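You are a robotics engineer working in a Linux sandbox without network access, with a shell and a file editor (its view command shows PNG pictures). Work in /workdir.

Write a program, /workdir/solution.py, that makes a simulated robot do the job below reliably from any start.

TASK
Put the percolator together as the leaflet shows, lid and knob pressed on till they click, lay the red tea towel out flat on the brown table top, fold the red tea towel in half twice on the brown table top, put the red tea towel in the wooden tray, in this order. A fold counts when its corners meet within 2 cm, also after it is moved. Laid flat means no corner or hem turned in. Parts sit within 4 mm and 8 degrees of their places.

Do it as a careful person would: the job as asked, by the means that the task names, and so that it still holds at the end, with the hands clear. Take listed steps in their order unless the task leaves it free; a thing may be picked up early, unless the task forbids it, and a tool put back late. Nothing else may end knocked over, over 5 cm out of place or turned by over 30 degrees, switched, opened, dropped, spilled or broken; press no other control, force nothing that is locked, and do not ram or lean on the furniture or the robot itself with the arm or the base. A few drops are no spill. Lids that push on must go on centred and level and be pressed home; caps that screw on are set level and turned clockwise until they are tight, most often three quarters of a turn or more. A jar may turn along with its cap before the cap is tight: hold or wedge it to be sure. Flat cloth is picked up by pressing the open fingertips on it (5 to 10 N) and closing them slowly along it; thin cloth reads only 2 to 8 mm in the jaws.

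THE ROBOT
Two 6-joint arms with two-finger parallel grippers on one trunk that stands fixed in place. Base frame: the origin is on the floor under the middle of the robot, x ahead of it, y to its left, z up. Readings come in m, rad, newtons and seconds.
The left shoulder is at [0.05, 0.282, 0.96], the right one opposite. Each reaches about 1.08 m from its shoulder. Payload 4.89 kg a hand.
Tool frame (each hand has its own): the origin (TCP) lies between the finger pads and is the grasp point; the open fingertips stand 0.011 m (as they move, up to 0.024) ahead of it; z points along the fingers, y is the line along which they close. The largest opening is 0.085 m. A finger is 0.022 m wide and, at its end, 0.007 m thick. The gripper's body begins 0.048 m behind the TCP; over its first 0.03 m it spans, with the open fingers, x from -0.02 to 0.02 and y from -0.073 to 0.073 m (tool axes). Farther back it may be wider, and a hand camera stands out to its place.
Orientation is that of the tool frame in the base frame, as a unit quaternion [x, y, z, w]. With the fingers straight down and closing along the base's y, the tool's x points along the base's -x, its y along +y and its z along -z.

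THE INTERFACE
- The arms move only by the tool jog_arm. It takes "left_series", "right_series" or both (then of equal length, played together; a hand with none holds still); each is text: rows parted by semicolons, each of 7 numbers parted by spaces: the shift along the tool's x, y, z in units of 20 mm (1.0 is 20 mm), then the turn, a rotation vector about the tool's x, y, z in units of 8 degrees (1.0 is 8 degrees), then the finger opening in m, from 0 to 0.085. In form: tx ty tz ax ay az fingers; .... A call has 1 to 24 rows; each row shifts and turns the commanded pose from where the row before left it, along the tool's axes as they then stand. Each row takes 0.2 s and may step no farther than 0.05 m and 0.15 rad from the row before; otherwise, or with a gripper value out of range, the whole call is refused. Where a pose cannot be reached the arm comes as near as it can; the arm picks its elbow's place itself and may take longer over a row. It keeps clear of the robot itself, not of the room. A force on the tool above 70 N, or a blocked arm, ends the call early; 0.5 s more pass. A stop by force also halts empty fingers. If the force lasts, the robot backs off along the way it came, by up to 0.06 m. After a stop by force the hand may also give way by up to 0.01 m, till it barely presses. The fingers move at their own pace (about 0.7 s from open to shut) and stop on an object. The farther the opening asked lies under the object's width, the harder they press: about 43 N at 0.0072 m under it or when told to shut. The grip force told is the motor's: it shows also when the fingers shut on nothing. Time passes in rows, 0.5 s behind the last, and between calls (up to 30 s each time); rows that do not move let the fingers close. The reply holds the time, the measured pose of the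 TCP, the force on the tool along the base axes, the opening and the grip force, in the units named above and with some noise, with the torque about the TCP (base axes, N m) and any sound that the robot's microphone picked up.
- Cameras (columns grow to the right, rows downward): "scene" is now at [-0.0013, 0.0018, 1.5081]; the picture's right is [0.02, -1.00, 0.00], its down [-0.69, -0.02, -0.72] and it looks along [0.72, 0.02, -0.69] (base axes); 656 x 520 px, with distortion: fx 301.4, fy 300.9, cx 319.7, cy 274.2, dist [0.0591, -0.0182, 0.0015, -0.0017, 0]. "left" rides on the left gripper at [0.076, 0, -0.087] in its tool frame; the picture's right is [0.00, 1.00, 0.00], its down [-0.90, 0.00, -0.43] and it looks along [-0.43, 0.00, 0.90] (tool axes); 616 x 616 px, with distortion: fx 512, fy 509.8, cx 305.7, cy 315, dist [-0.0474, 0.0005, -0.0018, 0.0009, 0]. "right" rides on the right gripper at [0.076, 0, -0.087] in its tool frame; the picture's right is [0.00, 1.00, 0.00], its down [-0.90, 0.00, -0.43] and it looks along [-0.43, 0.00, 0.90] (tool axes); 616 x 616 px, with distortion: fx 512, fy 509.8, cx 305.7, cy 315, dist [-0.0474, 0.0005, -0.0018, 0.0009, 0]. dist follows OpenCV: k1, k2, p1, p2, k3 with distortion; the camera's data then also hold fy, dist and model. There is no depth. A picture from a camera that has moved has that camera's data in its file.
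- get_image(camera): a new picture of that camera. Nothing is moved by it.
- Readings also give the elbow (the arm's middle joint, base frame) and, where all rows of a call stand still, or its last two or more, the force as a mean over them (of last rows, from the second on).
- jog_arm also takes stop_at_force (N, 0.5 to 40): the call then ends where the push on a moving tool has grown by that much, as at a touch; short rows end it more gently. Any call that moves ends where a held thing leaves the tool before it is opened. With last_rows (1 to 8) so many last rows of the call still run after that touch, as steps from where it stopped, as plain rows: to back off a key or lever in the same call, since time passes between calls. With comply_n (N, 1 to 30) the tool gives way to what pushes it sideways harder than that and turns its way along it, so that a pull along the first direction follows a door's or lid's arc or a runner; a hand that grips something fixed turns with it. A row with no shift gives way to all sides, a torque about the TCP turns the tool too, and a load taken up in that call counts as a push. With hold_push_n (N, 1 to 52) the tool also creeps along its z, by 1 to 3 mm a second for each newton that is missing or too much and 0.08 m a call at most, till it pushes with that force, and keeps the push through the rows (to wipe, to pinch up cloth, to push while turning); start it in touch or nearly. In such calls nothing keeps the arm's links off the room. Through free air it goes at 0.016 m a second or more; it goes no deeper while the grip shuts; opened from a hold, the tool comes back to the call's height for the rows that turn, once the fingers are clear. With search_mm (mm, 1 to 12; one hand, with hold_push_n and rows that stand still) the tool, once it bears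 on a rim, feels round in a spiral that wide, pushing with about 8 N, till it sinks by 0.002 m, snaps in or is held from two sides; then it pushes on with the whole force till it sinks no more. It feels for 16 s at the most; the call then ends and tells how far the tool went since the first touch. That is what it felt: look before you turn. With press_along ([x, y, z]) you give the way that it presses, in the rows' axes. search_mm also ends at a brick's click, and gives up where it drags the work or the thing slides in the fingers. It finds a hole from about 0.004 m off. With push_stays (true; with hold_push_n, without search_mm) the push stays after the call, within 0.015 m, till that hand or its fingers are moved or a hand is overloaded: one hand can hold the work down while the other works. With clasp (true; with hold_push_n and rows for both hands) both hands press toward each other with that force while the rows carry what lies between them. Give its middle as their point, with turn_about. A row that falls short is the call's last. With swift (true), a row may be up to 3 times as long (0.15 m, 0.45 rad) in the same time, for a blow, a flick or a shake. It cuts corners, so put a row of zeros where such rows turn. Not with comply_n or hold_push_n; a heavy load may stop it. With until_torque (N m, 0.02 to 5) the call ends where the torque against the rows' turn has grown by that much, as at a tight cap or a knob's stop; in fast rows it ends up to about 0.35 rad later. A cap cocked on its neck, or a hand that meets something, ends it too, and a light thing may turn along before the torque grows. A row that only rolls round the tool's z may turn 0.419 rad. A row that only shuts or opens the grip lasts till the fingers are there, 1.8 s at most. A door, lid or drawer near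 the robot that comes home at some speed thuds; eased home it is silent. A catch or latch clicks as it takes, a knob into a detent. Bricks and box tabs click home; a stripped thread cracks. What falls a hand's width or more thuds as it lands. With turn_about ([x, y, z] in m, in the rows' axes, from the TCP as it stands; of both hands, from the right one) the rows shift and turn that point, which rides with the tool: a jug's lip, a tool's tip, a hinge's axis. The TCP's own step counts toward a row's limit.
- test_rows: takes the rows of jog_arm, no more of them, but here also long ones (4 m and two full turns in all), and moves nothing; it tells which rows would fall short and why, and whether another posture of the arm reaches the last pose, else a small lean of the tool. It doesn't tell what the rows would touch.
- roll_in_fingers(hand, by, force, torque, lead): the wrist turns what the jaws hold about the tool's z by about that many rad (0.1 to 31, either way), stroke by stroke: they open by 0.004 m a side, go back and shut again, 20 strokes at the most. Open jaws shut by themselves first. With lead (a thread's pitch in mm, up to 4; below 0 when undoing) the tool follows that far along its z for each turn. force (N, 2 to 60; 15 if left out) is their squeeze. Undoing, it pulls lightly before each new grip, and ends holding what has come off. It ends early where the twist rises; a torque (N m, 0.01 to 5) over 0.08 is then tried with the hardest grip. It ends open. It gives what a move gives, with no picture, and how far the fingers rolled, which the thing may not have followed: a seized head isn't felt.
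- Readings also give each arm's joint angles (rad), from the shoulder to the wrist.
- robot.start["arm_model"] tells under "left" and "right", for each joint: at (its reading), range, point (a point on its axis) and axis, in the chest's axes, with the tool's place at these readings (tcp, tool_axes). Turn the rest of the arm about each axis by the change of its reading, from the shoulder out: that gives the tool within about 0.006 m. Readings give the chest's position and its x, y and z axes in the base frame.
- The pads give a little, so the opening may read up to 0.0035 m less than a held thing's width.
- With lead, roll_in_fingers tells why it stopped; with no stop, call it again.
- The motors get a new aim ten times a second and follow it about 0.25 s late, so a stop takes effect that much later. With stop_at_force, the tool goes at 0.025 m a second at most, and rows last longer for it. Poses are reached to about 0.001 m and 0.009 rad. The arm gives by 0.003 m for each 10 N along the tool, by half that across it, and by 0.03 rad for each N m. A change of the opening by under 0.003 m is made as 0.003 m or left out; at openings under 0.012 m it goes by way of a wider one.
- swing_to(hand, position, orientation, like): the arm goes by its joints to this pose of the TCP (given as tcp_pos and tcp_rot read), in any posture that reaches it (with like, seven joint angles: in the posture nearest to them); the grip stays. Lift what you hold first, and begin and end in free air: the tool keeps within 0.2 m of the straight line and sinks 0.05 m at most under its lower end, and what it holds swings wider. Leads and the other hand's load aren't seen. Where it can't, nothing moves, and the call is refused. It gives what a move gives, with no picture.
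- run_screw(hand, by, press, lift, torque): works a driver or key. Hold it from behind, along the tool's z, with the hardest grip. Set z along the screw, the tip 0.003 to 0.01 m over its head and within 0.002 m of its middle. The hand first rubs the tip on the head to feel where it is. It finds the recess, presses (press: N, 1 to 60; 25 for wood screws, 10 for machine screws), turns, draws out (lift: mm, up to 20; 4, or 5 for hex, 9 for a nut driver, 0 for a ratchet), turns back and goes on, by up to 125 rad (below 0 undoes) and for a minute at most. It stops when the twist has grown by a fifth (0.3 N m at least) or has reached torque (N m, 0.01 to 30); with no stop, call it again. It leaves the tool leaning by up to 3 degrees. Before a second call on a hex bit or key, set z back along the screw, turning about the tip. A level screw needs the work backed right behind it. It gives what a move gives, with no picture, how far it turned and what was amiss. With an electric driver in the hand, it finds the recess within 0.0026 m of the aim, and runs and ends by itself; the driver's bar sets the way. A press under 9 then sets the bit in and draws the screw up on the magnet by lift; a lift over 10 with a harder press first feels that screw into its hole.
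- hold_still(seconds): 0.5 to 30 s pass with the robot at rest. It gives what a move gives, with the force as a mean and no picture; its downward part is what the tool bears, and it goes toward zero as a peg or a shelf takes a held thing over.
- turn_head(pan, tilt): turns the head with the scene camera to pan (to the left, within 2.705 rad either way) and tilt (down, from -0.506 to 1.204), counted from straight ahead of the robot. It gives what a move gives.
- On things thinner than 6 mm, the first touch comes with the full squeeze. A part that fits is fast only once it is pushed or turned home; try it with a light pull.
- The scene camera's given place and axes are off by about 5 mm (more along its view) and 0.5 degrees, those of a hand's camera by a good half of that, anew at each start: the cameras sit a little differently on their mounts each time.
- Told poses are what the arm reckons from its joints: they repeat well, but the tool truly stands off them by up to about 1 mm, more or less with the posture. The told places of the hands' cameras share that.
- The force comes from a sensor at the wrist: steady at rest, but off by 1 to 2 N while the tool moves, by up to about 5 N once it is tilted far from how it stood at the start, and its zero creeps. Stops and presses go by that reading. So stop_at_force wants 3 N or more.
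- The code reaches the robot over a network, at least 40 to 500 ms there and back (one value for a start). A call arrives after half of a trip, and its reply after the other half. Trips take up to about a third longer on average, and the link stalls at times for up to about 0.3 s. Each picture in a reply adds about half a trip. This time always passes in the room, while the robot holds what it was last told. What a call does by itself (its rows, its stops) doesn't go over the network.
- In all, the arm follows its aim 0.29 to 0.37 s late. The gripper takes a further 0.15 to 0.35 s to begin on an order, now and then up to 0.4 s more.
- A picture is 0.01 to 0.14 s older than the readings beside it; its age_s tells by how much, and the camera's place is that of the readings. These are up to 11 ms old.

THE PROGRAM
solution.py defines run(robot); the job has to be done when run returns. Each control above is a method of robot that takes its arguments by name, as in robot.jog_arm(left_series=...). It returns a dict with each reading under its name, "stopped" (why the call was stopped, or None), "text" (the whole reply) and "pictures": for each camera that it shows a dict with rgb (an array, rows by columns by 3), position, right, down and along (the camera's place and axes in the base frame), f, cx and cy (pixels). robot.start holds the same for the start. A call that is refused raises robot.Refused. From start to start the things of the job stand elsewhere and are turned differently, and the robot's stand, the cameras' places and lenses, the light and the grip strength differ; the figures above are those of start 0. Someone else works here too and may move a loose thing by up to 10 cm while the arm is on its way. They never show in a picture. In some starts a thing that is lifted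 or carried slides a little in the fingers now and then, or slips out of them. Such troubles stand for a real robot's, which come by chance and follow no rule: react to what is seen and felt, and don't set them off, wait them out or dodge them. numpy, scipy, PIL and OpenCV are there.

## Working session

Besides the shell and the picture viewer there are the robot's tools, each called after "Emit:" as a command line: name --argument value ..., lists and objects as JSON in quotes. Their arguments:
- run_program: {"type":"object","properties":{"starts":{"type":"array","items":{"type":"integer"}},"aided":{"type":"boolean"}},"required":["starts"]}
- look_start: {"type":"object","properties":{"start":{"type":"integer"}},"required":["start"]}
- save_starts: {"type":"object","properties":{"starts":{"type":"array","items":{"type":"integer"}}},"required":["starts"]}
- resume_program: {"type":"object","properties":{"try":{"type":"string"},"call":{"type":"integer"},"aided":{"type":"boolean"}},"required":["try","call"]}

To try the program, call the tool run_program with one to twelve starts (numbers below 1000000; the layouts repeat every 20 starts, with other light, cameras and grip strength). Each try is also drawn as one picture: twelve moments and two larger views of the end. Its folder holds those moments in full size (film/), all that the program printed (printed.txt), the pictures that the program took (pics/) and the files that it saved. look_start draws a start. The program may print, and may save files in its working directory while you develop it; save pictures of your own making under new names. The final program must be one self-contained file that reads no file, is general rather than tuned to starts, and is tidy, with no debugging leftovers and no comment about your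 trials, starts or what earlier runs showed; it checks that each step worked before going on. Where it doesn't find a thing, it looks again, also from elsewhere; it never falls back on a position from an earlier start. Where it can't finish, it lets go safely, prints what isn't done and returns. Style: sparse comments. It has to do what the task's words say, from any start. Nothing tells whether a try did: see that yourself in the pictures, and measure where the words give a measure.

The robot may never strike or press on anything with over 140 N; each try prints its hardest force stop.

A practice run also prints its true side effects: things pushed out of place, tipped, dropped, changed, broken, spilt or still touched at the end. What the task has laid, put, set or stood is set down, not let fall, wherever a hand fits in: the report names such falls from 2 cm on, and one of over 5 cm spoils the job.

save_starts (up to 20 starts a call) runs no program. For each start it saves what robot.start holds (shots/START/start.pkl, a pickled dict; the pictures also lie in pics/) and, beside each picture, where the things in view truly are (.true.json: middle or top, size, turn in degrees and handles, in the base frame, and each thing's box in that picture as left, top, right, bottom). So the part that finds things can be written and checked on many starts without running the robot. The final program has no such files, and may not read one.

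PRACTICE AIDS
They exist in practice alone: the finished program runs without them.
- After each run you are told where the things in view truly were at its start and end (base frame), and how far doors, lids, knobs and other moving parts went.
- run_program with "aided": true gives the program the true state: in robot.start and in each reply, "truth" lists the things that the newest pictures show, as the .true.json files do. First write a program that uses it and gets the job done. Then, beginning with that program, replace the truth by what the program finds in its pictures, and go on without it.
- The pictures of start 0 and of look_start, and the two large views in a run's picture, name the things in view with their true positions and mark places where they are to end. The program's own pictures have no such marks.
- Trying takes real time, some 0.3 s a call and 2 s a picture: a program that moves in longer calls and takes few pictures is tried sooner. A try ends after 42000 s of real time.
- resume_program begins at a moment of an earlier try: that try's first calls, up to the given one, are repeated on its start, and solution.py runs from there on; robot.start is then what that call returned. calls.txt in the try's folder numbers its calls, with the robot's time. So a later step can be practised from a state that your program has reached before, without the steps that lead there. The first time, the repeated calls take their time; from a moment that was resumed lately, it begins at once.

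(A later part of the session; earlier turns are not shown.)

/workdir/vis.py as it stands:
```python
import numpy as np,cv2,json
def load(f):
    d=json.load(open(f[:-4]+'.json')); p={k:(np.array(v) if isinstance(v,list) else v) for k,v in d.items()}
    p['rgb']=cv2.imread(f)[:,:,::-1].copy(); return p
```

Emit:
run_program --starts '[254,256,266,263,250,251,252,253,255,257]' --aided true

```text
start 254: the program ran to its end; ended at 215 s after 112 calls; force stops 0; side effects: none; picture: runs/059_start254/film.png
truly, at the start (base frame, m): percolator pot middle [0.901, -0.19, 0.802], turned -12.0 degrees; pump stem middle [0.8, -0.059, 0.798], turned 68.0 degrees; grounds basket middle [0.863, -0.368, 0.759], turned 123.0 degrees; spreader disc middle [0.701, -0.041, 0.747], turned -87.0 degrees; percolator lid middle [0.709, -0.294, 0.754], turned -127.0 degrees; lid knob middle [0.875, -0.08, 0.753], turned -176.0 degrees; red tea towel middle [0.877, 0.115, 0.761], its own corners [[0.785, 0.114, 0.741], [0.883, 0.157, 0.745], [1.016, 0.194, 0.741], [0.861, 0.042, 0.741]], 25% lying open; brown table top top [0.91, 0.15, 0.74], turned -90.0 degrees; wooden tray inside top [0.841, 0.376, 0.744], turned -98.0 degrees
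truly, at the end (base frame, m): percolator pot middle [0.901, -0.19, 0.802], turned -12.0 degrees; pump stem middle [0.8, -0.059, 0.798], turned 68.0 degrees; grounds basket middle [0.671, -0.15, 0.759], turned 175.0 degrees; spreader disc middle [0.701, -0.041, 0.747], turned -87.0 degrees; percolator lid middle [0.709, -0.294, 0.754], turned -127.0 degrees; lid knob middle [0.875, -0.08, 0.753], turned -176.0 degrees; red tea towel middle [0.877, 0.115, 0.761], its own corners [[0.785, 0.114, 0.741], [0.883, 0.157, 0.745], [1.016, 0.194, 0.741], [0.861, 0.042, 0.741]], 25% lying open; brown table top top [0.91, 0.15, 0.74], turned -90.0 degrees; wooden tray inside top [0.841, 0.376, 0.744], turned -98.0 degrees
Done. basket {'centre': [0.671, -0.15, 0.759], 'tilt': 0, 'foot_top_z': [0.74, 0.778]}

start 256: the program ran to its end; ended at 102 s after 57 calls; force stops 0; side effects: none; picture: runs/059_start256/film.png
truly, at the start (base frame, m): percolator pot middle [0.821, -0.121, 0.802], turned -7.0 degrees; pump stem middle [0.646, -0.084, 0.798], turned -56.0 degrees; grounds basket middle [0.794, -0.273, 0.759], turned 162.0 degrees; spreader disc middle [0.901, -0.367, 0.747], turned 55.0 degrees; percolator lid middle [0.67, -0.258, 0.754], turned -27.0 degrees; lid knob middle [0.769, -0.405, 0.753], turned 76.0 degrees; red tea towel middle [0.88, 0.064, 0.756], its own corners [[0.806, 0.121, 0.741], [0.907, 0.094, 0.743], [1.058, 0.054, 0.741], [0.842, -0.041, 0.741]], 31% lying open; brown table top top [0.91, 0.1, 0.74], turned -90.0 degrees; wooden tray inside top [0.894, 0.363, 0.744], turned -64.0 degrees
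truly, at the end (base frame, m): percolator pot middle [0.821, -0.121, 0.802], turned -7.0 degrees; pump stem middle [0.735, -0.341, 0.798], turned 121.0 degrees; grounds basket middle [0.794, -0.273, 0.759], turned 162.0 degrees; spreader disc middle [0.901, -0.367, 0.747], turned 55.0 degrees; percolator lid middle [0.67, -0.258, 0.754], turned -27.0 degrees; lid knob middle [0.769, -0.405, 0.753], turned 76.0 degrees; red tea towel middle [0.88, 0.064, 0.756], its own corners [[0.806, 0.121, 0.741], [0.907, 0.094, 0.743], [1.058, 0.054, 0.741], [0.842, -0.041, 0.741]], 31% lying open; brown table top top [0.91, 0.1, 0.74], turned -90.0 degrees; wooden tray inside top [0.894, 0.363, 0.744], turned -64.0 degrees; leaflet middle [1.063, -0.286, 0.873], turned -89.0 degrees
Done. pump stem {'centre': [0.735, -0.341, 0.798], 'tilt': 0, 'foot_top_z': [0.74, 0.856]}

start 266: the program ran to its end; ended at 231 s after 109 calls; force stops 0; side effects: none; picture: runs/059_start266/film.png
truly, at the start (base frame, m): percolator pot middle [0.79, -0.192, 0.802], turned 5.0 degrees; pump stem middle [0.778, -0.055, 0.798], turned -148.0 degrees; grounds basket middle [0.897, -0.382, 0.759], turned 63.0 degrees; spreader disc middle [0.669, -0.301, 0.747], turned -172.0 degrees; percolator lid middle [0.733, -0.409, 0.754], turned -102.0 degrees; lid knob middle [0.655, 0.018, 0.753], turned -44.0 degrees; red tea towel middle [0.869, 0.138, 0.758], its own corners [[0.775, 0.124, 0.745], [0.861, 0.192, 0.749], [1.008, 0.216, 0.741], [0.884, 0.088, 0.748]], 27% lying open; brown table top top [0.91, 0.1, 0.74], turned -90.0 degrees; wooden tray inside top [0.938, 0.494, 0.744], turned -115.0 degrees
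truly, at the end (base frame, m): percolator pot middle [0.782, -0.253, 0.802], turned 5.0 degrees; pump stem middle [0.778, -0.055, 0.798], turned -148.0 degrees; grounds basket middle [0.671, -0.12, 0.759], turned -112.0 degrees; spreader disc middle [0.669, -0.301, 0.747], turned -172.0 degrees; percolator lid middle [0.733, -0.409, 0.754], turned -102.0 degrees; lid knob middle [0.655, 0.018, 0.753], turned -44.0 degrees; red tea towel middle [0.869, 0.138, 0.758], its own corners [[0.775, 0.124, 0.745], [0.861, 0.192, 0.749], [1.008, 0.216, 0.741], [0.884, 0.088, 0.748]], 27% lying open; brown table top top [0.91, 0.1, 0.74], turned -90.0 degrees; wooden tray inside top [0.938, 0.494, 0.744], turned -115.0 degrees
Done. basket {'centre': [0.671, -0.12, 0.759], 'tilt': 0, 'foot_top_z': [0.74, 0.778]}

start 263: the program ran to its end; ended at 231 s after 114 calls; force stops 0; side effects: none; picture: runs/059_start263/film.png
truly, at the start (base frame, m): percolator pot middle [0.928, -0.189, 0.802], turned -78.0 degrees; pump stem middle [0.8, -0.069, 0.798], turned -72.0 degrees; grounds basket middle [0.894, -0.329, 0.759], turned -173.0 degrees; spreader disc middle [0.698, -0.061, 0.747], turned -41.0 degrees; percolator lid middle [0.686, -0.38, 0.754], turned -41.0 degrees; lid knob middle [0.809, -0.163, 0.753], turned -136.0 degrees; red tea towel middle [0.848, 0.129, 0.758], its own corners [[0.765, 0.14, 0.741], [0.853, 0.179, 0.741], [0.994, 0.188, 0.741], [0.893, 0.044, 0.741]], 29% lying open; wooden tray inside top [0.886, 0.357, 0.744], turned -92.0 degrees
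truly, at the end (base frame, m): percolator pot middle [0.928, -0.189, 0.802], turned -78.0 degrees; pump stem middle [0.8, -0.069, 0.798], turned -72.0 degrees; grounds basket middle [0.701, -0.24, 0.759], turned -120.0 degrees; spreader disc middle [0.698, -0.061, 0.747], turned -41.0 degrees; percolator lid middle [0.686, -0.38, 0.754], turned -41.0 degrees; lid knob middle [0.809, -0.163, 0.753], turned -136.0 degrees; red tea towel middle [0.848, 0.129, 0.758], its own corners [[0.765, 0.14, 0.741], [0.853, 0.179, 0.741], [0.994, 0.188, 0.741], [0.893, 0.044, 0.741]], 29% lying open; wooden tray inside top [0.886, 0.357, 0.744], turned -92.0 degrees
Done. basket {'centre': [0.701, -0.24, 0.759], 'tilt': 0, 'foot_top_z': [0.74, 0.778]}

start 250: the program ran to its end; ended at 263 s after 136 calls; force stops 0; side effects: none; picture: runs/059_start250/film.png
truly, at the start (base frame, m): percolator pot middle [0.887, -0.207, 0.802], turned -3.0 degrees; pump stem middle [0.816, -0.076, 0.798], turned 41.0 degrees; grounds basket middle [0.921, -0.438, 0.759], turned 163.0 degrees; spreader disc middle [0.681, -0.078, 0.747], turned -161.0 degrees; percolator lid middle [0.679, -0.288, 0.754], turned -84.0 degrees; lid knob middle [0.66, -0.195, 0.753], turned -176.0 degrees; red tea towel middle [0.923, 0.129, 0.759], its own corners [[0.844, 0.139, 0.741], [0.94, 0.171, 0.741], [1.074, 0.174, 0.741], [0.934, -0.001, 0.741]], 27% lying open; brown table top top [0.91, 0.1, 0.74], turned -90.0 degrees; wooden tray inside top [0.936, 0.412, 0.744], turned -119.0 degrees
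truly, at the end (base frame, m): percolator pot middle [0.887, -0.207, 0.802], turned -3.0 degrees; pump stem middle [0.816, -0.076, 0.798], turned 41.0 degrees; grounds basket middle [0.921, -0.438, 0.759], turned 163.0 degrees; spreader disc middle [0.681, -0.078, 0.747], turned -161.0 degrees; percolator lid middle [0.679, -0.288, 0.754], turned -84.0 degrees; lid knob middle [0.623, -0.372, 0.755], turned -97.0 degrees; red tea towel middle [0.923, 0.129, 0.759], its own corners [[0.844, 0.139, 0.741], [0.94, 0.171, 0.741], [1.074, 0.174, 0.741], [0.934, -0.001, 0.741]], 27% lying open; brown table top top [0.91, 0.1, 0.74], turned -90.0 degrees; wooden tray inside top [0.936, 0.412, 0.744], turned -119.0 degrees; leaflet middle [1.109, -0.309, 0.873], turned -90.0 degrees
Done. knob {'centre': [0.623, -0.372, 0.755], 'tilt': 90, 'foot_top_z': [0.734, 0.776]}

start 251: the program ran to its end; ended at 104 s after 54 calls; force stops 0; side effects: none; picture: runs/059_start251/film.png
truly, at the start (base frame, m): percolator pot middle [0.921, -0.179, 0.802], turned -97.0 degrees; pump stem middle [0.909, -0.452, 0.798], turned 116.0 degrees; grounds basket middle [0.693, -0.081, 0.759], turned 110.0 degrees; spreader disc middle [0.773, -0.213, 0.747], turned 10.0 degrees; percolator lid middle [0.697, -0.339, 0.754], turned 51.0 degrees; lid knob middle [0.869, -0.349, 0.753], turned -65.0 degrees; red tea towel middle [0.848, 0.126, 0.759], its own corners [[0.757, 0.124, 0.742], [0.832, 0.183, 0.741], [0.994, 0.192, 0.741], [0.831, 0.051, 0.742]], 27% lying open; brown table top top [0.91, 0.1, 0.74], turned -90.0 degrees; wooden tray inside top [0.825, 0.487, 0.744], turned -70.0 degrees
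truly, at the end (base frame, m): percolator pot middle [0.921, -0.179, 0.802], turned -97.0 degrees; pump stem middle [0.79, -0.419, 0.798], turned 70.0 degrees; grounds basket middle [0.693, -0.081, 0.759], turned 110.0 degrees; spreader disc middle [0.773, -0.213, 0.747], turned 10.0 degrees; percolator lid middle [0.697, -0.339, 0.754], turned 51.0 degrees; lid knob middle [0.869, -0.349, 0.753], turned -65.0 degrees; red tea towel middle [0.848, 0.126, 0.759], its own corners [[0.757, 0.124, 0.742], [0.832, 0.183, 0.741], [0.994, 0.192, 0.741], [0.831, 0.051, 0.742]], 27% lying open; brown table top top [0.91, 0.1, 0.74], turned -90.0 degrees; wooden tray inside top [0.825, 0.487, 0.744], turned -70.0 degrees; leaflet middle [1.112, -0.335, 0.873], turned -88.0 degrees
Done. pump stem {'centre': [0.79, -0.419, 0.798], 'tilt': 0, 'foot_top_z': [0.74, 0.856]}

start 252: the program ran to its end; ended at 204 s after 106 calls; force stops 0; side effects: none; picture: runs/059_start252/film.png
truly, at the start (base frame, m): percolator pot middle [0.906, -0.162, 0.802], turned -8.0 degrees; pump stem middle [0.942, -0.294, 0.798], turned 150.0 degrees; grounds basket middle [0.794, -0.286, 0.759], turned 161.0 degrees; spreader disc middle [0.751, -0.18, 0.747], turned -73.0 degrees; percolator lid middle [0.683, -0.287, 0.754], turned -166.0 degrees; lid knob middle [0.848, -0.389, 0.753], turned 48.0 degrees; red tea towel middle [0.842, 0.127, 0.758], its own corners [[0.746, 0.125, 0.744], [0.837, 0.179, 0.747], [0.995, 0.202, 0.741], [0.849, 0.03, 0.742]], 30% lying open; brown table top top [0.91, 0.1, 0.74], turned -90.0 degrees; wooden tray inside top [0.938, 0.429, 0.744], turned -63.0 degrees
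truly, at the end (base frame, m): percolator pot middle [0.906, -0.162, 0.802], turned -8.0 degrees; pump stem middle [0.942, -0.294, 0.798], turned 150.0 degrees; grounds basket middle [0.701, -0.42, 0.759], turned 152.0 degrees; spreader disc middle [0.751, -0.18, 0.747], turned -73.0 degrees; percolator lid middle [0.683, -0.287, 0.754], turned -166.0 degrees; lid knob middle [0.848, -0.389, 0.753], turned 48.0 degrees; red tea towel middle [0.842, 0.127, 0.758], its own corners [[0.746, 0.125, 0.744], [0.837, 0.179, 0.747], [0.995, 0.202, 0.741], [0.849, 0.03, 0.742]], 30% lying open; brown table top top [0.91, 0.1, 0.74], turned -90.0 degrees; wooden tray inside top [0.938, 0.429, 0.744], turned -63.0 degrees
Done. basket {'centre': [0.701, -0.42, 0.759], 'tilt': 0, 'foot_top_z': [0.74, 0.778]}

start 253: the program ran to its end; ended at 14 s after 12 calls; force stops 0; side effects: none; picture: runs/059_start253/film.png
truly, at the start (base frame, m): percolator pot middle [0.844, -0.103, 0.802], turned -6.0 degrees; pump stem middle [0.876, 0.006, 0.798], turned 115.0 degrees; grounds basket middle [0.672, -0.21, 0.759], turned -80.0 degrees; spreader disc middle [0.84, -0.289, 0.747], turned -16.0 degrees; percolator lid middle [0.677, -0.072, 0.754], turned 78.0 degrees; lid knob middle [0.695, -0.29, 0.753], turned -128.0 degrees; red tea towel middle [0.938, 0.18, 0.758], its own corners [[0.842, 0.189, 0.741], [0.946, 0.221, 0.741], [1.087, 0.255, 0.741], [0.928, 0.081, 0.741]], 31% lying open; brown table top top [0.91, 0.2, 0.74], turned -90.0 degrees; wooden tray inside top [0.823, 0.461, 0.744], turned -115.0 degrees; wooden tray middle [0.823, 0.461, 0.755], turned -115.0 degrees
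truly, at the end (base frame, m): percolator pot middle [0.844, -0.103, 0.802], turned -6.0 degrees; pump stem middle [0.876, 0.006, 0.798], turned 115.0 degrees; percolator lid middle [0.677, -0.072, 0.754], turned 78.0 degrees; red tea towel middle [0.938, 0.18, 0.758], its own corners [[0.842, 0.189, 0.741], [0.946, 0.221, 0.741], [1.087, 0.255, 0.741], [0.928, 0.081, 0.741]], 31% lying open; brown table top top [0.91, 0.2, 0.74], turned -90.0 degrees; wooden tray inside top [0.823, 0.461, 0.744], turned -115.0 degrees; wooden tray middle [0.823, 0.461, 0.755], turned -115.0 degrees
Stopped pump stem Trouble('the fallen pump stem is out of reach')

start 255: the program ran to its end; ended at 188 s after 102 calls; force stops 0; side effects: none; picture: runs/059_start255/film.png
truly, at the start (base frame, m): percolator pot middle [0.802, -0.204, 0.802], turned 174.0 degrees; pump stem middle [0.657, 0.053, 0.798], turned -151.0 degrees; grounds basket middle [0.888, -0.45, 0.759], turned -70.0 degrees; spreader disc middle [0.685, -0.053, 0.747], turned 28.0 degrees; percolator lid middle [0.725, -0.394, 0.754], turned 33.0 degrees; lid knob middle [0.671, -0.207, 0.753], turned -172.0 degrees; red tea towel middle [0.901, 0.158, 0.759], its own corners [[0.801, 0.152, 0.741], [0.894, 0.202, 0.741], [1.053, 0.233, 0.741], [0.909, 0.085, 0.741]], 28% lying open; brown table top top [0.91, 0.1, 0.74], turned -90.0 degrees; wooden tray inside top [0.802, 0.432, 0.744], turned -86.0 degrees; wooden tray middle [0.802, 0.432, 0.755], turned -86.0 degrees
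truly, at the end (base frame, m): percolator pot middle [0.802, -0.204, 0.802], turned 174.0 degrees; pump stem middle [0.657, 0.053, 0.798], turned -151.0 degrees; grounds basket middle [0.888, -0.45, 0.759], turned -70.0 degrees; spreader disc middle [0.685, -0.053, 0.747], turned 28.0 degrees; percolator lid middle [0.725, -0.394, 0.754], turned 33.0 degrees; lid knob middle [0.67, -0.32, 0.755], turned 90.0 degrees; red tea towel middle [0.901, 0.158, 0.759], its own corners [[0.801, 0.152, 0.741], [0.894, 0.202, 0.741], [1.053, 0.233, 0.741], [0.909, 0.085, 0.741]], 28% lying open; brown table top top [0.91, 0.1, 0.74], turned -90.0 degrees; wooden tray inside top [0.802, 0.432, 0.744], turned -86.0 degrees
Done. knob {'centre': [0.67, -0.32, 0.755], 'tilt': 90, 'foot_top_z': [0.736, 0.775]}

start 257: the program ran to its end; ended at 211 s after 110 calls; force stops 0; side effects: none; picture: runs/059_start257/film.png
truly, at the start (base frame, m): percolator pot middle [0.894, -0.135, 0.802], turned -147.0 degrees; pump stem middle [0.918, -0.358, 0.798], turned 56.0 degrees; grounds basket middle [0.71, -0.087, 0.759], turned -144.0 degrees; spreader disc middle [0.736, -0.246, 0.747], turned -51.0 degrees; percolator lid middle [0.677, -0.37, 0.754], turned 42.0 degrees; lid knob middle [0.899, -0.291, 0.753], turned -2.0 degrees; red tea towel middle [0.909, 0.109, 0.757], its own corners [[0.831, 0.133, 0.741], [0.924, 0.156, 0.741], [1.052, 0.149, 0.741], [0.969, -0.046, 0.741]], 30% lying open; brown table top top [0.91, 0.1, 0.74], turned -90.0 degrees; wooden tray inside top [0.823, 0.402, 0.744], turned -91.0 degrees
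truly, at the end (base frame, m): percolator pot middle [0.894, -0.135, 0.802], turned -147.0 degrees; pump stem middle [0.918, -0.358, 0.798], turned 56.0 degrees; grounds basket middle [0.71, -0.087, 0.759], turned -144.0 degrees; spreader disc middle [0.736, -0.246, 0.747], turned -51.0 degrees; percolator lid middle [0.677, -0.37, 0.754], turned 42.0 degrees; lid knob middle [0.672, -0.179, 0.753], turned 16.0 degrees; red tea towel middle [0.909, 0.109, 0.757], its own corners [[0.831, 0.133, 0.741], [0.924, 0.156, 0.741], [1.052, 0.149, 0.741], [0.969, -0.046, 0.741]], 30% lying open; brown table top top [0.91, 0.1, 0.74], turned -90.0 degrees; wooden tray inside top [0.823, 0.402, 0.744], turned -91.0 degrees
Done. knob {'centre': [0.672, -0.179, 0.753], 'tilt': 0, 'foot_top_z': [0.74, 0.766]}
```

```bash
cd /workdir && cp clean_v2.py solution.py; for d in runs/059_start*; do echo == $d; grep "height\|NOW\|LAID\|!!\|STOP" $d/log.txt | grep -v "as much as was asked" | cut -c1-150; done
```

```text
== runs/059_start250
 28.7 height 0.08604816833524895
 65.8 LAID {'centre': [0.665, -0.434, 0.755], 'tilt': 90, 'foot_top_z': [0.734, 0.776]} Pose(foot=array([ 0.6554, -0.4449,  0.7532]), axis=array([0.72
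 84.7 height 0.05638974623730485
112.5 NOW {'centre': [0.67, -0.419, 0.753], 'tilt': 180, 'foot_top_z': [0.74, 0.766]} Pose(foot=array([ 0.67  , -0.4217,  0.7664]), axis=array([ 0.022
127.9 height 0.06108527474811175
136.2   !! 69 ['stopped in row 11 (right hand): the held thing left the tool; the commanded pose is now the measured one']
153.2 NOW {'centre': [0.611, -0.411, 0.753], 'tilt': 180, 'foot_top_z': [0.74, 0.766]} Pose(foot=array([ 0.6108, -0.4134,  0.7687]), axis=array([ 0.04
167.9 height 0.06103439542843635
202.3 NOW {'centre': [0.656, -0.428, 0.755], 'tilt': 90, 'foot_top_z': [0.734, 0.776]} Pose(foot=array([ 0.6659, -0.4193,  0.7583]), axis=array([-0.65
220.4 height 0.05638974623730551
229.1   !! 115 ['stopped in row 12 (right hand): the held thing left the tool; the commanded pose is now the measured one']
262.2 NOW {'centre': [0.623, -0.372, 0.755], 'tilt': 90, 'foot_top_z': [0.734, 0.776]} Pose(foot=array([ 0.9168, -0.4379,  0.7587]), axis=array([-0.38
== runs/059_start251
 31.8 height 0.09181497991220908
 62.1 NOW {'centre': [0.787, -0.327, 0.755], 'tilt': 101, 'foot_top_z': [0.712, 0.797]} Pose(foot=array([ 0.7832, -0.2684,  0.7648]), axis=array([ 0.0
 78.4 height 0.14752257473169947
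104.1 NOW {'centre': [0.79, -0.419, 0.798], 'tilt': 0, 'foot_top_z': [0.74, 0.856]} None
== runs/059_start252
 29.2 height 0.07179309250534004
 64.1 LAID {'centre': [0.655, -0.434, 0.769], 'tilt': 90, 'foot_top_z': [0.729, 0.809]} Pose(foot=array([ 0.64  , -0.4473,  0.7714]), axis=array([0.72
 81.3 height 0.06269999999999996
107.6 NOW {'centre': [0.704, -0.419, 0.76], 'tilt': 179, 'foot_top_z': [0.74, 0.78]} Pose(foot=array([ 0.7018, -0.4196,  0.7813]), axis=array([ 0.006 
125.8 height 0.07179309250633635
160.4 NOW {'centre': [0.657, -0.434, 0.769], 'tilt': 90, 'foot_top_z': [0.73, 0.808]} Pose(foot=array([ 0.6697, -0.4212,  0.769 ]), axis=array([-0.703
177.4 height 0.05990000000000005
203.9 NOW {'centre': [0.701, -0.42, 0.759], 'tilt': 0, 'foot_top_z': [0.74, 0.778]} None
== runs/059_start253
  9.3   !! 7 ['right hand out of reach, approached as far as the arm can: row 3 (row 3: joint 3 at its end (1 is at the shoulder); short by 0.007 m an
 14.0 STOP Trouble('the fallen pump stem is out of reach')
== runs/059_start254
 37.9 height 0.07179309250619657
 73.2 LAID {'centre': [0.658, -0.434, 0.769], 'tilt': 90, 'foot_top_z': [0.73, 0.808]} Pose(foot=array([ 0.6435, -0.4469,  0.7705]), axis=array([0.716
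 90.5 height 0.11210000000000005
117.7 NOW {'centre': [0.672, -0.15, 0.759], 'tilt': 179, 'foot_top_z': [0.74, 0.779]} Pose(foot=array([ 0.6712, -0.1496,  0.7792]), axis=array([ 0.018
135.2 height 0.09679309250633836
170.7 NOW {'centre': [0.657, -0.434, 0.769], 'tilt': 90, 'foot_top_z': [0.738, 0.8]} Pose(foot=array([ 0.6693, -0.4206,  0.7701]), axis=array([-0.7141
187.9 height 0.10980000000000008
214.9 NOW {'centre': [0.671, -0.15, 0.759], 'tilt': 0, 'foot_top_z': [0.74, 0.778]} None
== runs/059_start255
 38.5 height 0.06103731476741779
108.0 LAID {'centre': [0.676, -0.314, 0.755], 'tilt': 90, 'foot_top_z': [0.735, 0.775]} Pose(foot=array([ 0.6821, -0.3117,  0.7477]), axis=array([-0.4
122.9 height 0.11103439542844691
187.9 NOW {'centre': [0.67, -0.32, 0.755], 'tilt': 90, 'foot_top_z': [0.736, 0.775]} None
== runs/059_start256
 34.3 height 0.12860000000000002
 63.5 NOW {'centre': [0.719, -0.371, 0.754], 'tilt': 100, 'foot_top_z': [0.71, 0.799]} Pose(foot=array([ 0.7585, -0.3308,  0.7651]), axis=array([-0.71
 80.4 height 0.12370319536552253
 87.8   !! 48 ['stopped in row 8 (right hand): the held thing left the tool; the commanded pose is now the measured one']
101.3 NOW {'centre': [0.735, -0.341, 0.798], 'tilt': 0, 'foot_top_z': [0.74, 0.856]} None
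== runs/059_start257
 34.2 height 0.11100872407456737
 40.6   !! 21 ['stopped in row 17 (right hand): the held thing left the tool; the commanded pose is now the measured one']
 55.0 LAID {'centre': [0.851, -0.24, 0.753], 'tilt': 180, 'foot_top_z': [0.74, 0.766]} Pose(foot=array([ 0.8546, -0.2395,  0.7679]), axis=array([-0.14
 74.1 height 0.08138974623731218
112.7 NOW {'centre': [0.67, -0.18, 0.753], 'tilt': 180, 'foot_top_z': [0.74, 0.766]} Pose(foot=array([ 0.6688, -0.1797,  0.7706]), axis=array([ 0.0349
128.4 height 0.06103439542843757
164.0 NOW {'centre': [0.659, -0.165, 0.755], 'tilt': 90, 'foot_top_z': [0.737, 0.773]} Pose(foot=array([ 0.6692, -0.1755,  0.759 ]), axis=array([-0.66
181.9 height 0.056389746237305624
210.3 NOW {'centre': [0.672, -0.179, 0.753], 'tilt': 0, 'foot_top_z': [0.74, 0.766]} None
== runs/059_start263
 39.7 height 0.07179309250619657
 76.3 LAID {'centre': [0.657, -0.223, 0.769], 'tilt': 90, 'foot_top_z': [0.74, 0.798]} Pose(foot=array([ 0.6453, -0.2364,  0.7695]), axis=array([0.723
 94.8 height 0.05969999999999996
123.4 NOW {'centre': [0.702, -0.24, 0.759], 'tilt': 179, 'foot_top_z': [0.74, 0.779]} Pose(foot=array([ 0.7027, -0.2395,  0.7791]), axis=array([ 0.007
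141.9 height 0.07179309250636477
183.0 NOW {'centre': [0.653, -0.223, 0.769], 'tilt': 90, 'foot_top_z': [0.73, 0.808]} Pose(foot=array([ 0.6675, -0.2094,  0.7705]), axis=array([-0.709
201.9 height 0.06020000000000002
230.5 NOW {'centre': [0.701, -0.24, 0.759], 'tilt': 0, 'foot_top_z': [0.74, 0.778]} None
== runs/059_start266
 42.3 height 0.1967930925066494
 78.3 LAID {'centre': [0.672, -0.138, 0.769], 'tilt': 90, 'foot_top_z': [0.732, 0.806]} Pose(foot=array([ 0.6708, -0.1579,  0.7698]), axis=array([ 0.0
 96.5 height 0.08569999999999997
124.8 NOW {'centre': [0.67, -0.119, 0.759], 'tilt': 180, 'foot_top_z': [0.74, 0.778]} Pose(foot=array([ 0.6701, -0.121 ,  0.7787]), axis=array([ 0.014
144.6 height 0.09679309250635323
183.5 NOW {'centre': [0.669, -0.14, 0.769], 'tilt': 90, 'foot_top_z': [0.737, 0.801]} Pose(foot=array([ 0.6679, -0.1214,  0.7704]), axis=array([-0.006
202.1 height 0.08600000000000005
230.2 NOW {'centre': [0.671, -0.12, 0.759], 'tilt': 0, 'foot_top_z': [0.74, 0.778]} None
```

```bash
cd /workdir && cmp solution.py clean_v2.py; for s in 250 255; do echo == $s; grep "fallen?\|examine\|NOW\|LAID\|right \[\|stood" runs/059_start$s/log.txt | cut -c1-210 | tail -16; done; echo; grep -n "pot" runs/059_start266/log.txt | head -5; grep -n "def find_fallen" -B1 -A32 src/c_parts.py
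```

```text
== 250
153.2 examine knob [ 0.612  -0.4134  0.7427] [-0.0457  0.0015  0.999 ] 3 0.92 {'centre': [0.611, -0.411, 0.753], 'tilt': 180, 'foot_top_z': [0.74, 0.766]}
153.2 NOW {'centre': [0.611, -0.411, 0.753], 'tilt': 180, 'foot_top_z': [0.74, 0.766]} Pose(foot=array([ 0.6108, -0.4134,  0.7687]), axis=array([ 0.0457, -0.0015, -0.999 ]), share=np.float64(0.9224137931034483)
153.2 right [ 0.6231 -0.4138  0.7634] [ 1.5825 47.3549  0.     -1.914 ] [ 0.6658 -0.4242  0.767 ] [ -28.2843   28.2843    0.     -135.    ] [ 0.67  -0.42   0.755] [-0.7071 -0.7071 -0.    ]
176.9 upright [(array([ 0.6665, -0.4246,  0.7803]), 29.6, array([-2., -0.,  1.]))] {'own_corners': [[0.844, 0.139, 0.741], [0.94, 0.171, 0.741], [1.074, 0.174, 0.741], [0.934, -0.001, 0.741]], 'lies_open': 0.27
180.2 stood [ 0.7733 -0.5267  1.3656] [-1.2 -0.6  1.9] {'centre': [0.659, -0.431, 0.755], 'tilt': 92, 'foot_top_z': [0.735, 0.776]}
192.4 fallen? [ 0.6483 -0.4388  0.7562] [0.6657 0.7421 0.0775] 0.66
197.9 examine knob [ 0.6659 -0.4193  0.7583] [-0.658  -0.7341 -0.1676] 100 0.54 {'centre': [0.656, -0.428, 0.755], 'tilt': 90, 'foot_top_z': [0.734, 0.776]}
202.3 NOW {'centre': [0.656, -0.428, 0.755], 'tilt': 90, 'foot_top_z': [0.734, 0.776]} Pose(foot=array([ 0.6659, -0.4193,  0.7583]), axis=array([-0.658 , -0.7341, -0.1676]), share=np.float64(0.5431034482758621)
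202.3 right [ 0.6495 -0.4375  0.7686] [  25.056   -22.4589    0.     -131.8713] [ 0.6556 -0.42    0.7624] [  0. -66.   0.   0.] [ 0.67 -0.42  0.74] [ 0. -0.  1.]
237.6 fallen? [ 0.6115 -0.3724  0.7565] [ 0.9929 -0.1129  0.037 ] 0.76
243.1 examine knob [ 0.6241 -0.387   0.7548] [0.035  0.9828 0.1812] 80 0.23 {'centre': [0.623, -0.372, 0.755], 'tilt': 90, 'foot_top_z': [0.734, 0.776]}
246.5 fallen? [ 0.6118 -0.372   0.7557] [ 0.9906 -0.1366 -0.0017] 0.72
252.3 examine knob [ 0.6314 -0.3733  0.7477] [-0.4971 -0.1082  0.8609] 31 0.35 {'centre': [0.623, -0.372, 0.755], 'tilt': 90, 'foot_top_z': [0.734, 0.776]}
256.3 fallen? [ 0.927  -0.465   0.7581] [-0.5675  0.7679  0.2971] 0.57
262.2 examine knob [ 0.9168 -0.4379  0.7587] [-0.3825 -0.2603  0.8865] 28 0.6 {'centre': [0.623, -0.372, 0.755], 'tilt': 90, 'foot_top_z': [0.734, 0.776]}
262.2 NOW {'centre': [0.623, -0.372, 0.755], 'tilt': 90, 'foot_top_z': [0.734, 0.776]} Pose(foot=array([ 0.9168, -0.4379,  0.7587]), axis=array([-0.3825, -0.2603,  0.8865]), share=np.float64(0.603448275862069))
== 255
108.0 LAID {'centre': [0.676, -0.314, 0.755], 'tilt': 90, 'foot_top_z': [0.735, 0.775]} Pose(foot=array([ 0.6821, -0.3117,  0.7477]), axis=array([-0.4726, -0.1865,  0.8613]), share=np.float64(0.5603448275862069
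108.0 right [ 0.6822 -0.3116  0.7711] [-7.1449 18.1049  0.     21.5362] [ 0.67   -0.3059  0.767 ] [-40.  -0.   0. -90.] [ 0.67  -0.3    0.755] [ 0. -1. -0.]
131.7 upright [(array([ 0.6702, -0.306 ,  0.7819]), 25.9, array([ 2., -1., -0.]))] {'own_corners': [[0.801, 0.152, 0.741], [0.894, 0.202, 0.741], [1.053, 0.233, 0.741], [0.909, 0.085, 0.741]], 'lies_open': 0.28
135.4 stood [-0.      0.1019 -1.1344] [ 1.4 -1.1 -0.5] {'centre': [0.67, -0.318, 0.755], 'tilt': 90, 'foot_top_z': [0.735, 0.775]}
145.4 fallen? [ 0.6567 -0.3203  0.7558] [0.9774 0.0202 0.2105] 0.66
151.2 examine knob [ 0.6823 -0.3199  0.7564] [-0.9992  0.0282 -0.0289] 92 0.51 {'centre': [0.67, -0.32, 0.755], 'tilt': 90, 'foot_top_z': [0.736, 0.775]}
154.8 fallen? [ 0.6717 -0.3204  0.7421] [-0.0963  0.0336  0.9948] 0.52
158.1 fallen? [ 0.9118 -0.4496  0.74  ] [0. 0. 1.] 0.45
161.9 fallen? [ 0.9998 -0.2687  0.7532] [-0.4739  0.3843  0.7923] 0.4
165.2 fallen? [ 0.674 -0.041  0.74 ] [0. 0. 1.] 0.41
168.8 fallen? [ 0.7059 -0.0312  0.752 ] [-0.4638 -0.6343  0.6186] 0.38
174.1 fallen? [ 0.6708 -0.3212  0.74  ] [-0.  0.  1.] 0.43
177.5 fallen? [ 0.8958 -0.4333  0.74  ] [-0.  0.  1.] 0.45
181.6 fallen? [ 0.6695 -0.319   0.74  ] [-0. -0.  1.] 0.58
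187.9 examine knob [ 0.682  -0.3192  0.7569] [-0.9975 -0.0626 -0.0323] 92 0.49 {'centre': [0.67, -0.32, 0.755], 'tilt': 90, 'foot_top_z': [0.736, 0.775]}
187.9 NOW {'centre': [0.67, -0.32, 0.755], 'tilt': 90, 'foot_top_z': [0.736, 0.775]} None

2:  2.5 locate pot None [ 0.7871 -0.1935  0.74  ] 0.96
127-
128:def find_fallen(views, shape, xs, ys, heights, posts=()):
129-    """Finds a part that leans, with its lowest point between these heights and its foot on no post, by sifting ever closer guesses."""
130-    def poses(guesses):
131-        tilt = norm(guesses[..., 3:])[..., None]
132-        axis = np.concatenate([unit(guesses[..., 3:]) * np.sin(tilt), np.cos(tilt)], -1)
133-        return guesses[..., :3] + UP * shape.radius * np.sin(tilt), axis
134-
135-    def scores(guesses, span):
136-        return sum(edge_scores(view, shape, *poses(guesses), span) for view in views)
137-
138-    random, steepest = np.random.default_rng(0), shape.steepest
139-    lo, hi = np.array([xs, ys, np.add(heights, TABLE), (-steepest, steepest), (-steepest, steepest)]).T
140-    guesses = random.uniform(lo, hi, (2000000, 5))
141-    guesses = guesses[norm(guesses[:, 3:]) < steepest]
142-    paint = cv2.dilate(painted(views[0], shape.colour), None, iterations=2) * views[0].mask
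143-    for angle, height in np.broadcast(range(0, 360, 60), shape.paint[1]):
144-        foot, axis = poses(guesses)
145-        if len(guesses):
146-            guesses = guesses[sample(paint, views[0].project(foot + height * axis + [*(shape.paint[0] * toward(angle)), 0])) > 0]
147-    for x, y, radius, _ in posts:
148-        guesses = guesses[norm(guesses[:, :2] - (x, y)) > radius]
149-    if not len(guesses):
150-        return Pose(np.zeros(3), UP, 0.0)
151-    guesses = guesses[np.argsort(-scores(guesses[:10000], 4))[:256]]
152-    for span in (4, 4, 3, 2.5, 2, 1.5, 1, 1, 1):
153-        noise = random.normal(size=(len(guesses), 60, 5)) * random.uniform(size=(60, 1)) * [1, 1, 1, *[1 / max(shape.top, 0.03)] * 2]
154-        trials = np.clip(guesses[:, None] + 0.0007 * span * noise, lo, hi)
155-        score = scores(trials, span)
156-        guesses = trials[np.arange(len(trials)), score.argmax(1)][np.argsort(-score.max(1))[:len(trials) // 2 + 1]]
157-    foot, axis = poses(guesses[0])
158-    return Pose(foot, axis, np.mean([fit_shape(view, shape, foot, axis, 0.0006).share for view in views]))
159-
160-
```

```bash
cd /workdir && sed -n 19,200p src/c_parts.py
```

```text
FALLEN_STEM = STEM._replace(rings=[(0.025, 0.0, 0, False), (0.025, 0.0037, 0, False), (0.025, 0.0018, 0, True), (0.01, 0.06, 0, True)],
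                            walls=[(0.004, h, 0.004, h + 0.02) for h in (0.014, 0.035, 0.072, 0.094)],
                            paint=(0, (0.06, 0.015, 0.11, 0.04, 0.085, 0.003)), steepest=1.85)
STEM_TOP = STEM._replace(rings=STEM.rings[1:], walls=FALLEN_STEM.walls[2:], paint=(0, np.linspace(0.075, 0.112, 6)))
PARTS = [STEM, BASKET, DISC, LID, KNOB]
# For the barrel-shaped parts: the radius of the mouth, whether it is at the top, and the share of its rim that has to show
MOUTHS = {BASKET.name: (0.0263, True, 0.41), KNOB.name: (0.0104, False, 0.52)}
Pose = namedtuple("Pose", "foot axis share")
WOOD = (0.31, 0.37)


def looks_of(shape):
    """The shapes by which a part is known however it lies."""
    r, top = shape.radius, shape.top
    barrel = shape._replace(rings=[(r, top, 0, True), (r, 0, 0, False)], walls=[(r, 0.003, r, top - 0.003)],
                            paint=(0.4 * top, top / 2), steepest=1.6)
    return {STEM.name: [FALLEN_STEM], BASKET.name: [BASKET, barrel], KNOB.name: [barrel]}.get(shape.name, [shape])


def pot_hull(foot):
    return np.array([foot + [*(r * toward(a)), h] for a in range(0, 360, 15) for r, h in ((0.05, 0), (0.044, 0.127), (0.01, 0.148))])


def edges_of(shape, foot, axis, eye, density=1.0):
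    """The edges of a round thing that show from the eye; foot and axis may be arrays."""
    foot, axis = np.asarray(foot, float)[..., None, :], axis[..., None, :]
    above = ((eye - foot) * axis).sum(-1)
    u = unit(eye - foot - above[..., None] * axis)
    v = np.cross(axis, u)
    points, tangents, polarity = [], [], []
    for radius, height, sign, whole in shape.rings:
        count = int(density * (12 + 1100 * radius))
        a = (np.linspace(0, 2 * np.pi, count, endpoint=False) if whole else np.linspace(-1.1, 1.1, count // 2))[:, None]
        points.append(foot + height * axis + radius * (np.cos(a) * u + np.sin(a) * v))
        tangents.append(np.cos(a) * v - np.sin(a) * u)
        polarity += [sign] * len(a)
    for r0, h0, r1, h1 in shape.walls:
        t = np.linspace(0, 1, int(8 * density))[:, None]
        radius, height = r0 + (r1 - r0) * t, h0 + (h1 - h0) * t
        slant = np.clip((r0 + (r1 - r0) / (h1 - h0) * (above - h0)) / ((eye - foot) * u).sum(-1), -0.9, 0.9)[..., None]
        for side in (1, -1):
            points.append(foot + height * axis + radius * (slant * u + side * np.sqrt(1 - slant ** 2) * v))
            tangents.append(np.broadcast_to(axis, points[-1].shape))
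            polarity += [0] * len(t)
    return np.concatenate(points, -2), np.concatenate(tangents, -2), np.array(polarity)


def fit_shape(view, shape, foot, axis=UP, shift=0.004, lift=0.0006, tilt=1e-4):
    top, axes = foot + shape.top * axis, tipped_to(axis)

    def pose(x):
        leaning = axes @ Rot.from_rotvec([x[3], x[4], 0]).apply(UP)
        return top + x[:3] - shape.top * leaning, leaning

    x, share = fit_edges(view, lambda y: edges_of(shape, *pose(y), view.pos), np.zeros(5), [shift, shift, lift, tilt, tilt])
    return Pose(*pose(x), share)


def edge_scores(view, shape, feet, axis=UP, span=1.5):
    points, tangents, polarity = edges_of(shape, feet, axis, view.pos, 0.5)
    uv, n = view.normals(points, tangents)
    seen = view.sees(uv)
    return (np.minimum(view.steps(uv, n, polarity, span), 1.0) * seen).sum(-1) / np.maximum(seen.sum(-1), 0.6 * seen.shape[-1])


def balanced(view):
    """Redness, yellowness and lightness, less the colour cast that the table top shows."""
    red, yellow, light = chroma(view.rgb, 1.5)
    uv = view.project(grid((FRONT + 0.01, 1.0), (-0.5, 0.2), (TABLE, TABLE), 0.01))
    wood = sample(np.dstack([red, yellow]), uv)[view.sees(uv)] - WOOD
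    wood = wood[np.abs(wood).max(1, initial=0) < 0.25]
    cast = np.median(wood, 0) if len(wood) > 30 else (0, 0)
    return red - cast[0], yellow - cast[1], light


def painted(view, colour):
    red, yellow, _ = balanced(view)
    if colour == "blue":
        return (red + yellow < -0.25).astype(np.float32)
    pale = (np.abs(yellow) < 0.22) & (red > -0.3)
    return (pale & (red < (0.04 if colour == "green" else 0.22))).astype(np.float32)


def best_fit(view, shape, feet, gap, tries=3, span=1.5, axis=UP, **freedom):
    """Fits the shape from the most promising of these places."""
    best = Pose(np.zeros(3), UP, 0.0)
    scores = edge_scores(view, shape, feet, axis, span) if len(feet) else np.zeros(1)
    for _ in range(tries):
        if scores.max() < 0.2:
            break
        foot = feet[scores.argmax()]
        best = max(best, fit_shape(view, shape, foot, axis, **freedom), key=lambda p: p.share)
        scores = scores * (norm(feet - foot) > gap)
    return best


def grid(xs, ys, zs, step):
    return np.stack(np.meshgrid(*(np.arange(lo, hi + 1e-6, step) for lo, hi in (xs, ys, zs))), -1).reshape(-1, 3)


def find_on_table(view, shape, xs, ys, height=0.0):
    step = np.clip(0.006 * (view.pos[2] - TABLE - height - shape.top), 0.001, 0.0025)
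    feet = grid(xs, ys, [TABLE + height] * 2, step)
    uv = view.project(feet[:, None] + np.c_[shape.paint[0] * toward(np.arange(0, 360, 45)), np.full(8, shape.paint[1])])
    seen = view.sees(uv)
    feet = feet[(sample(painted(view, shape.colour), uv) * seen).sum(1) > np.maximum(0.55 * seen.sum(1), 2.5)]
    return best_fit(view, shape, feet, 0.005, 5)


def find_fallen(views, shape, xs, ys, heights, posts=()):
    """Finds a part that leans, with its lowest point between these heights and its foot on no post, by sifting ever closer guesses."""
    def poses(guesses):
        tilt = norm(guesses[..., 3:])[..., None]
        axis = np.concatenate([unit(guesses[..., 3:]) * np.sin(tilt), np.cos(tilt)], -1)
        return guesses[..., :3] + UP * shape.radius * np.sin(tilt), axis

    def scores(guesses, span):
        return sum(edge_scores(view, shape, *poses(guesses), span) for view in views)

    random, steepest = np.random.default_rng(0), shape.steepest
    lo, hi = np.array([xs, ys, np.add(heights, TABLE), (-steepest, steepest), (-steepest, steepest)]).T
    guesses = random.uniform(lo, hi, (2000000, 5))
    guesses = guesses[norm(guesses[:, 3:]) < steepest]
    paint = cv2.dilate(painted(views[0], shape.colour), None, iterations=2) * views[0].mask
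    for angle, height in np.broadcast(range(0, 360, 60), shape.paint[1]):
        foot, axis = poses(guesses)
        if len(guesses):
            guesses = guesses[sample(paint, views[0].project(foot + height * axis + [*(shape.paint[0] * toward(angle)), 0])) > 0]
    for x, y, radius, _ in posts:
        guesses = guesses[norm(guesses[:, :2] - (x, y)) > radius]
    if not len(guesses):
        return Pose(np.zeros(3), UP, 0.0)
    guesses = guesses[np.argsort(-scores(guesses[:10000], 4))[:256]]
    for span in (4, 4, 3, 2.5, 2, 1.5, 1, 1, 1):
        noise = random.normal(size=(len(guesses), 60, 5)) * random.uniform(size=(60, 1)) * [1, 1, 1, *[1 / max(shape.top, 0.03)] * 2]
        trials = np.clip(guesses[:, None] + 0.0007 * span * noise, lo, hi)
        score = scores(trials, span)
        guesses = trials[np.arange(len(trials)), score.argmax(1)][np.argsort(-score.max(1))[:len(trials) // 2 + 1]]
    foot, axis = poses(guesses[0])
    return Pose(foot, axis, np.mean([fit_shape(view, shape, foot, axis, 0.0006).share for view in views]))


def other_end(shape, pose):
    return Pose(pose.foot + shape.top * pose.axis, -pose.axis, pose.share)


def right_way_round(view, shape, pose):
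    """The pose of a barrel-shaped part, by whether its mouth shows at the end that faces the camera."""
    if (view.pos - pose.foot) @ pose.axis < 0:
        pose = other_end(shape, pose)
    radius, on_top, least = MOUTHS[shape.name]
    feet = pose.foot + grid((-0.004, 0.004), (-0.004, 0.004), (-0.004, 0.004), 0.001)
    mouth = best_fit(view, shape._replace(rings=[(radius, shape.top, -1, True)], walls=[]), feet, 0.002, axis=pose.axis, shift=0.001, tilt=0.08)
    log("mouth", round(mouth.share, 2))
    return pose if (mouth.share > least) == on_top else other_end(shape, pose)
```

```bash
cd /workdir && cat lib.py | head -30; grep -n "pic\|examine" runs/059_start250/log.txt | tail -22 | cut -c1-120; ls runs/059_start250/pics | grep png | tail -14;  grep -n "pic\|examine" runs/059_start255/log.txt | cut -c1-170 | sed -n '5,60p'
```

```text
import glob,pickle,time,sys,os,json
for f in sorted(glob.glob('/workdir/src/[a-y]_*.py')): exec(compile(open(f).read(),f,'exec'))
def log(*a): pass
from vis import load; from mont import mont; from truthlib import truth
np.set_printoptions(precision=4, suppress=True, linewidth=170)
def dots(im,uv,s,col=(0,0,255),r=1):
    for p in uv.reshape(-1,2): cv2.circle(im,tuple(((p+.5)*s-.5).round().astype(int)),r,col,-1)
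def picfile(run,n):
    import re
    ns=[int(m) for m in re.findall(r'  pic (\d+) ',open('runs/%s/log.txt'%run).read())]
    return [f for f in sorted(glob.glob('runs/%s/pics/*.png'%run)) if '/000_' not in f][ns.index(int(n))]
def TRUTH(*a): pass
56:153.2   pic 78 right
57:153.2 examine knob [ 0.612  -0.4134  0.7427] [-0.0457  0.0015  0.999 ] 3 0.92 {'centre': [0.611, -0.411, 0.753], 'til
62:167.9   pic 86 right
65:176.9   pic 90 right
69:192.4   pic 97 right
71:195.7   pic 99 right
72:197.9   pic 101 right
73:197.9 examine knob [ 0.6659 -0.4193  0.7583] [-0.658  -0.7341 -0.1676] 100 0.54 {'centre': [0.656, -0.428, 0.755], 't
74:202.3   pic 103 right
79:220.4   pic 112 right
83:237.6   pic 120 right
85:240.8   pic 122 right
86:243.1   pic 124 right
87:243.1 examine knob [ 0.6241 -0.387   0.7548] [0.035  0.9828 0.1812] 80 0.23 {'centre': [0.623, -0.372, 0.755], 'tilt'
88:246.5   pic 126 right
90:250.1   pic 128 right
91:252.3   pic 130 right
92:252.3 examine knob [ 0.6314 -0.3733  0.7477] [-0.4971 -0.1082  0.8609] 31 0.35 {'centre': [0.623, -0.372, 0.755], 'ti
93:256.3   pic 132 right
95:260.0   pic 134 right
96:262.2   pic 136 right
97:262.2 examine knob [ 0.9168 -0.4379  0.7587] [-0.3825 -0.2603  0.8865] 28 0.6 {'centre': [0.623, -0.372, 0.755], 'til
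124_right.png
127_right.png
129_right.png
131_right.png
142_right.png
151_right.png
153_right.png
155_right.png
158_right.png
160_right.png
162_right.png
164_right.png
167_right.png
169_right.png
17: 14.4   pic 10 right
19: 17.8   pic 12 right
20: 20.1   pic 14 right
21: 20.1 examine knob [ 0.6702 -0.2064  0.7422] [-0.0288 -0.0113  0.9995] 2 0.81 {'centre': [0.671, -0.207, 0.753], 'tilt': 0, 'foot_top_z': [0.74, 0.766]}
25: 38.5   pic 22 right
28: 45.7   pic 26 right
32: 59.2   pic 32 right
34: 62.7   pic 34 right
35: 65.0   pic 36 right
36: 65.0 examine knob [ 0.6813 -0.3147  0.747 ] [-0.4588 -0.0759  0.8853] 28 0.45 {'centre': [0.676, -0.314, 0.755], 'tilt': 90, 'foot_top_z': [0.735, 0.775]}
37: 68.4   pic 38 right
39: 71.9   pic 40 right
40: 74.3   pic 42 right
41: 74.3 examine knob [ 0.68   -0.3124  0.7459] [-0.379  -0.1011  0.9199] 23 0.51 {'centre': [0.676, -0.314, 0.755], 'tilt': 90, 'foot_top_z': [0.735, 0.775]}
42: 78.3   pic 44 right
44: 82.3   pic 46 right
46: 85.4   pic 48 right
48: 89.0   pic 50 right
50: 94.4   pic 52 right
52: 97.9   pic 54 right
54:101.9   pic 56 right
56:105.7   pic 58 right
57:108.0   pic 60 right
58:108.0 examine knob [ 0.6821 -0.3117  0.7477] [-0.4726 -0.1865  0.8613] 31 0.56 {'centre': [0.676, -0.314, 0.755], 'tilt': 90, 'foot_top_z': [0.735, 0.775]}
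63:122.9   pic 68 right
66:131.7   pic 72 right
70:145.4   pic 78 right
72:149.0   pic 80 right
73:151.2   pic 82 right
74:151.2 examine knob [ 0.6823 -0.3199  0.7564] [-0.9992  0.0282 -0.0289] 92 0.51 {'centre': [0.67, -0.32, 0.755], 'tilt': 90, 'foot_top_z': [0.736, 0.775]}
75:154.8   pic 84 right
77:158.1   pic 86 right
79:161.9   pic 88 right
81:165.2   pic 90 right
83:168.8   pic 92 right
85:174.1   pic 94 right
87:177.5   pic 96 right
89:181.6   pic 98 right
91:185.7   pic 100 right
92:187.9   pic 102 right
93:187.9 examine knob [ 0.682  -0.3192  0.7569] [-0.9975 -0.0626 -0.0323] 92 0.49 {'centre': [0.67, -0.32, 0.755], 'tilt': 90, 'foot_top_z': [0.736, 0.775]}
```

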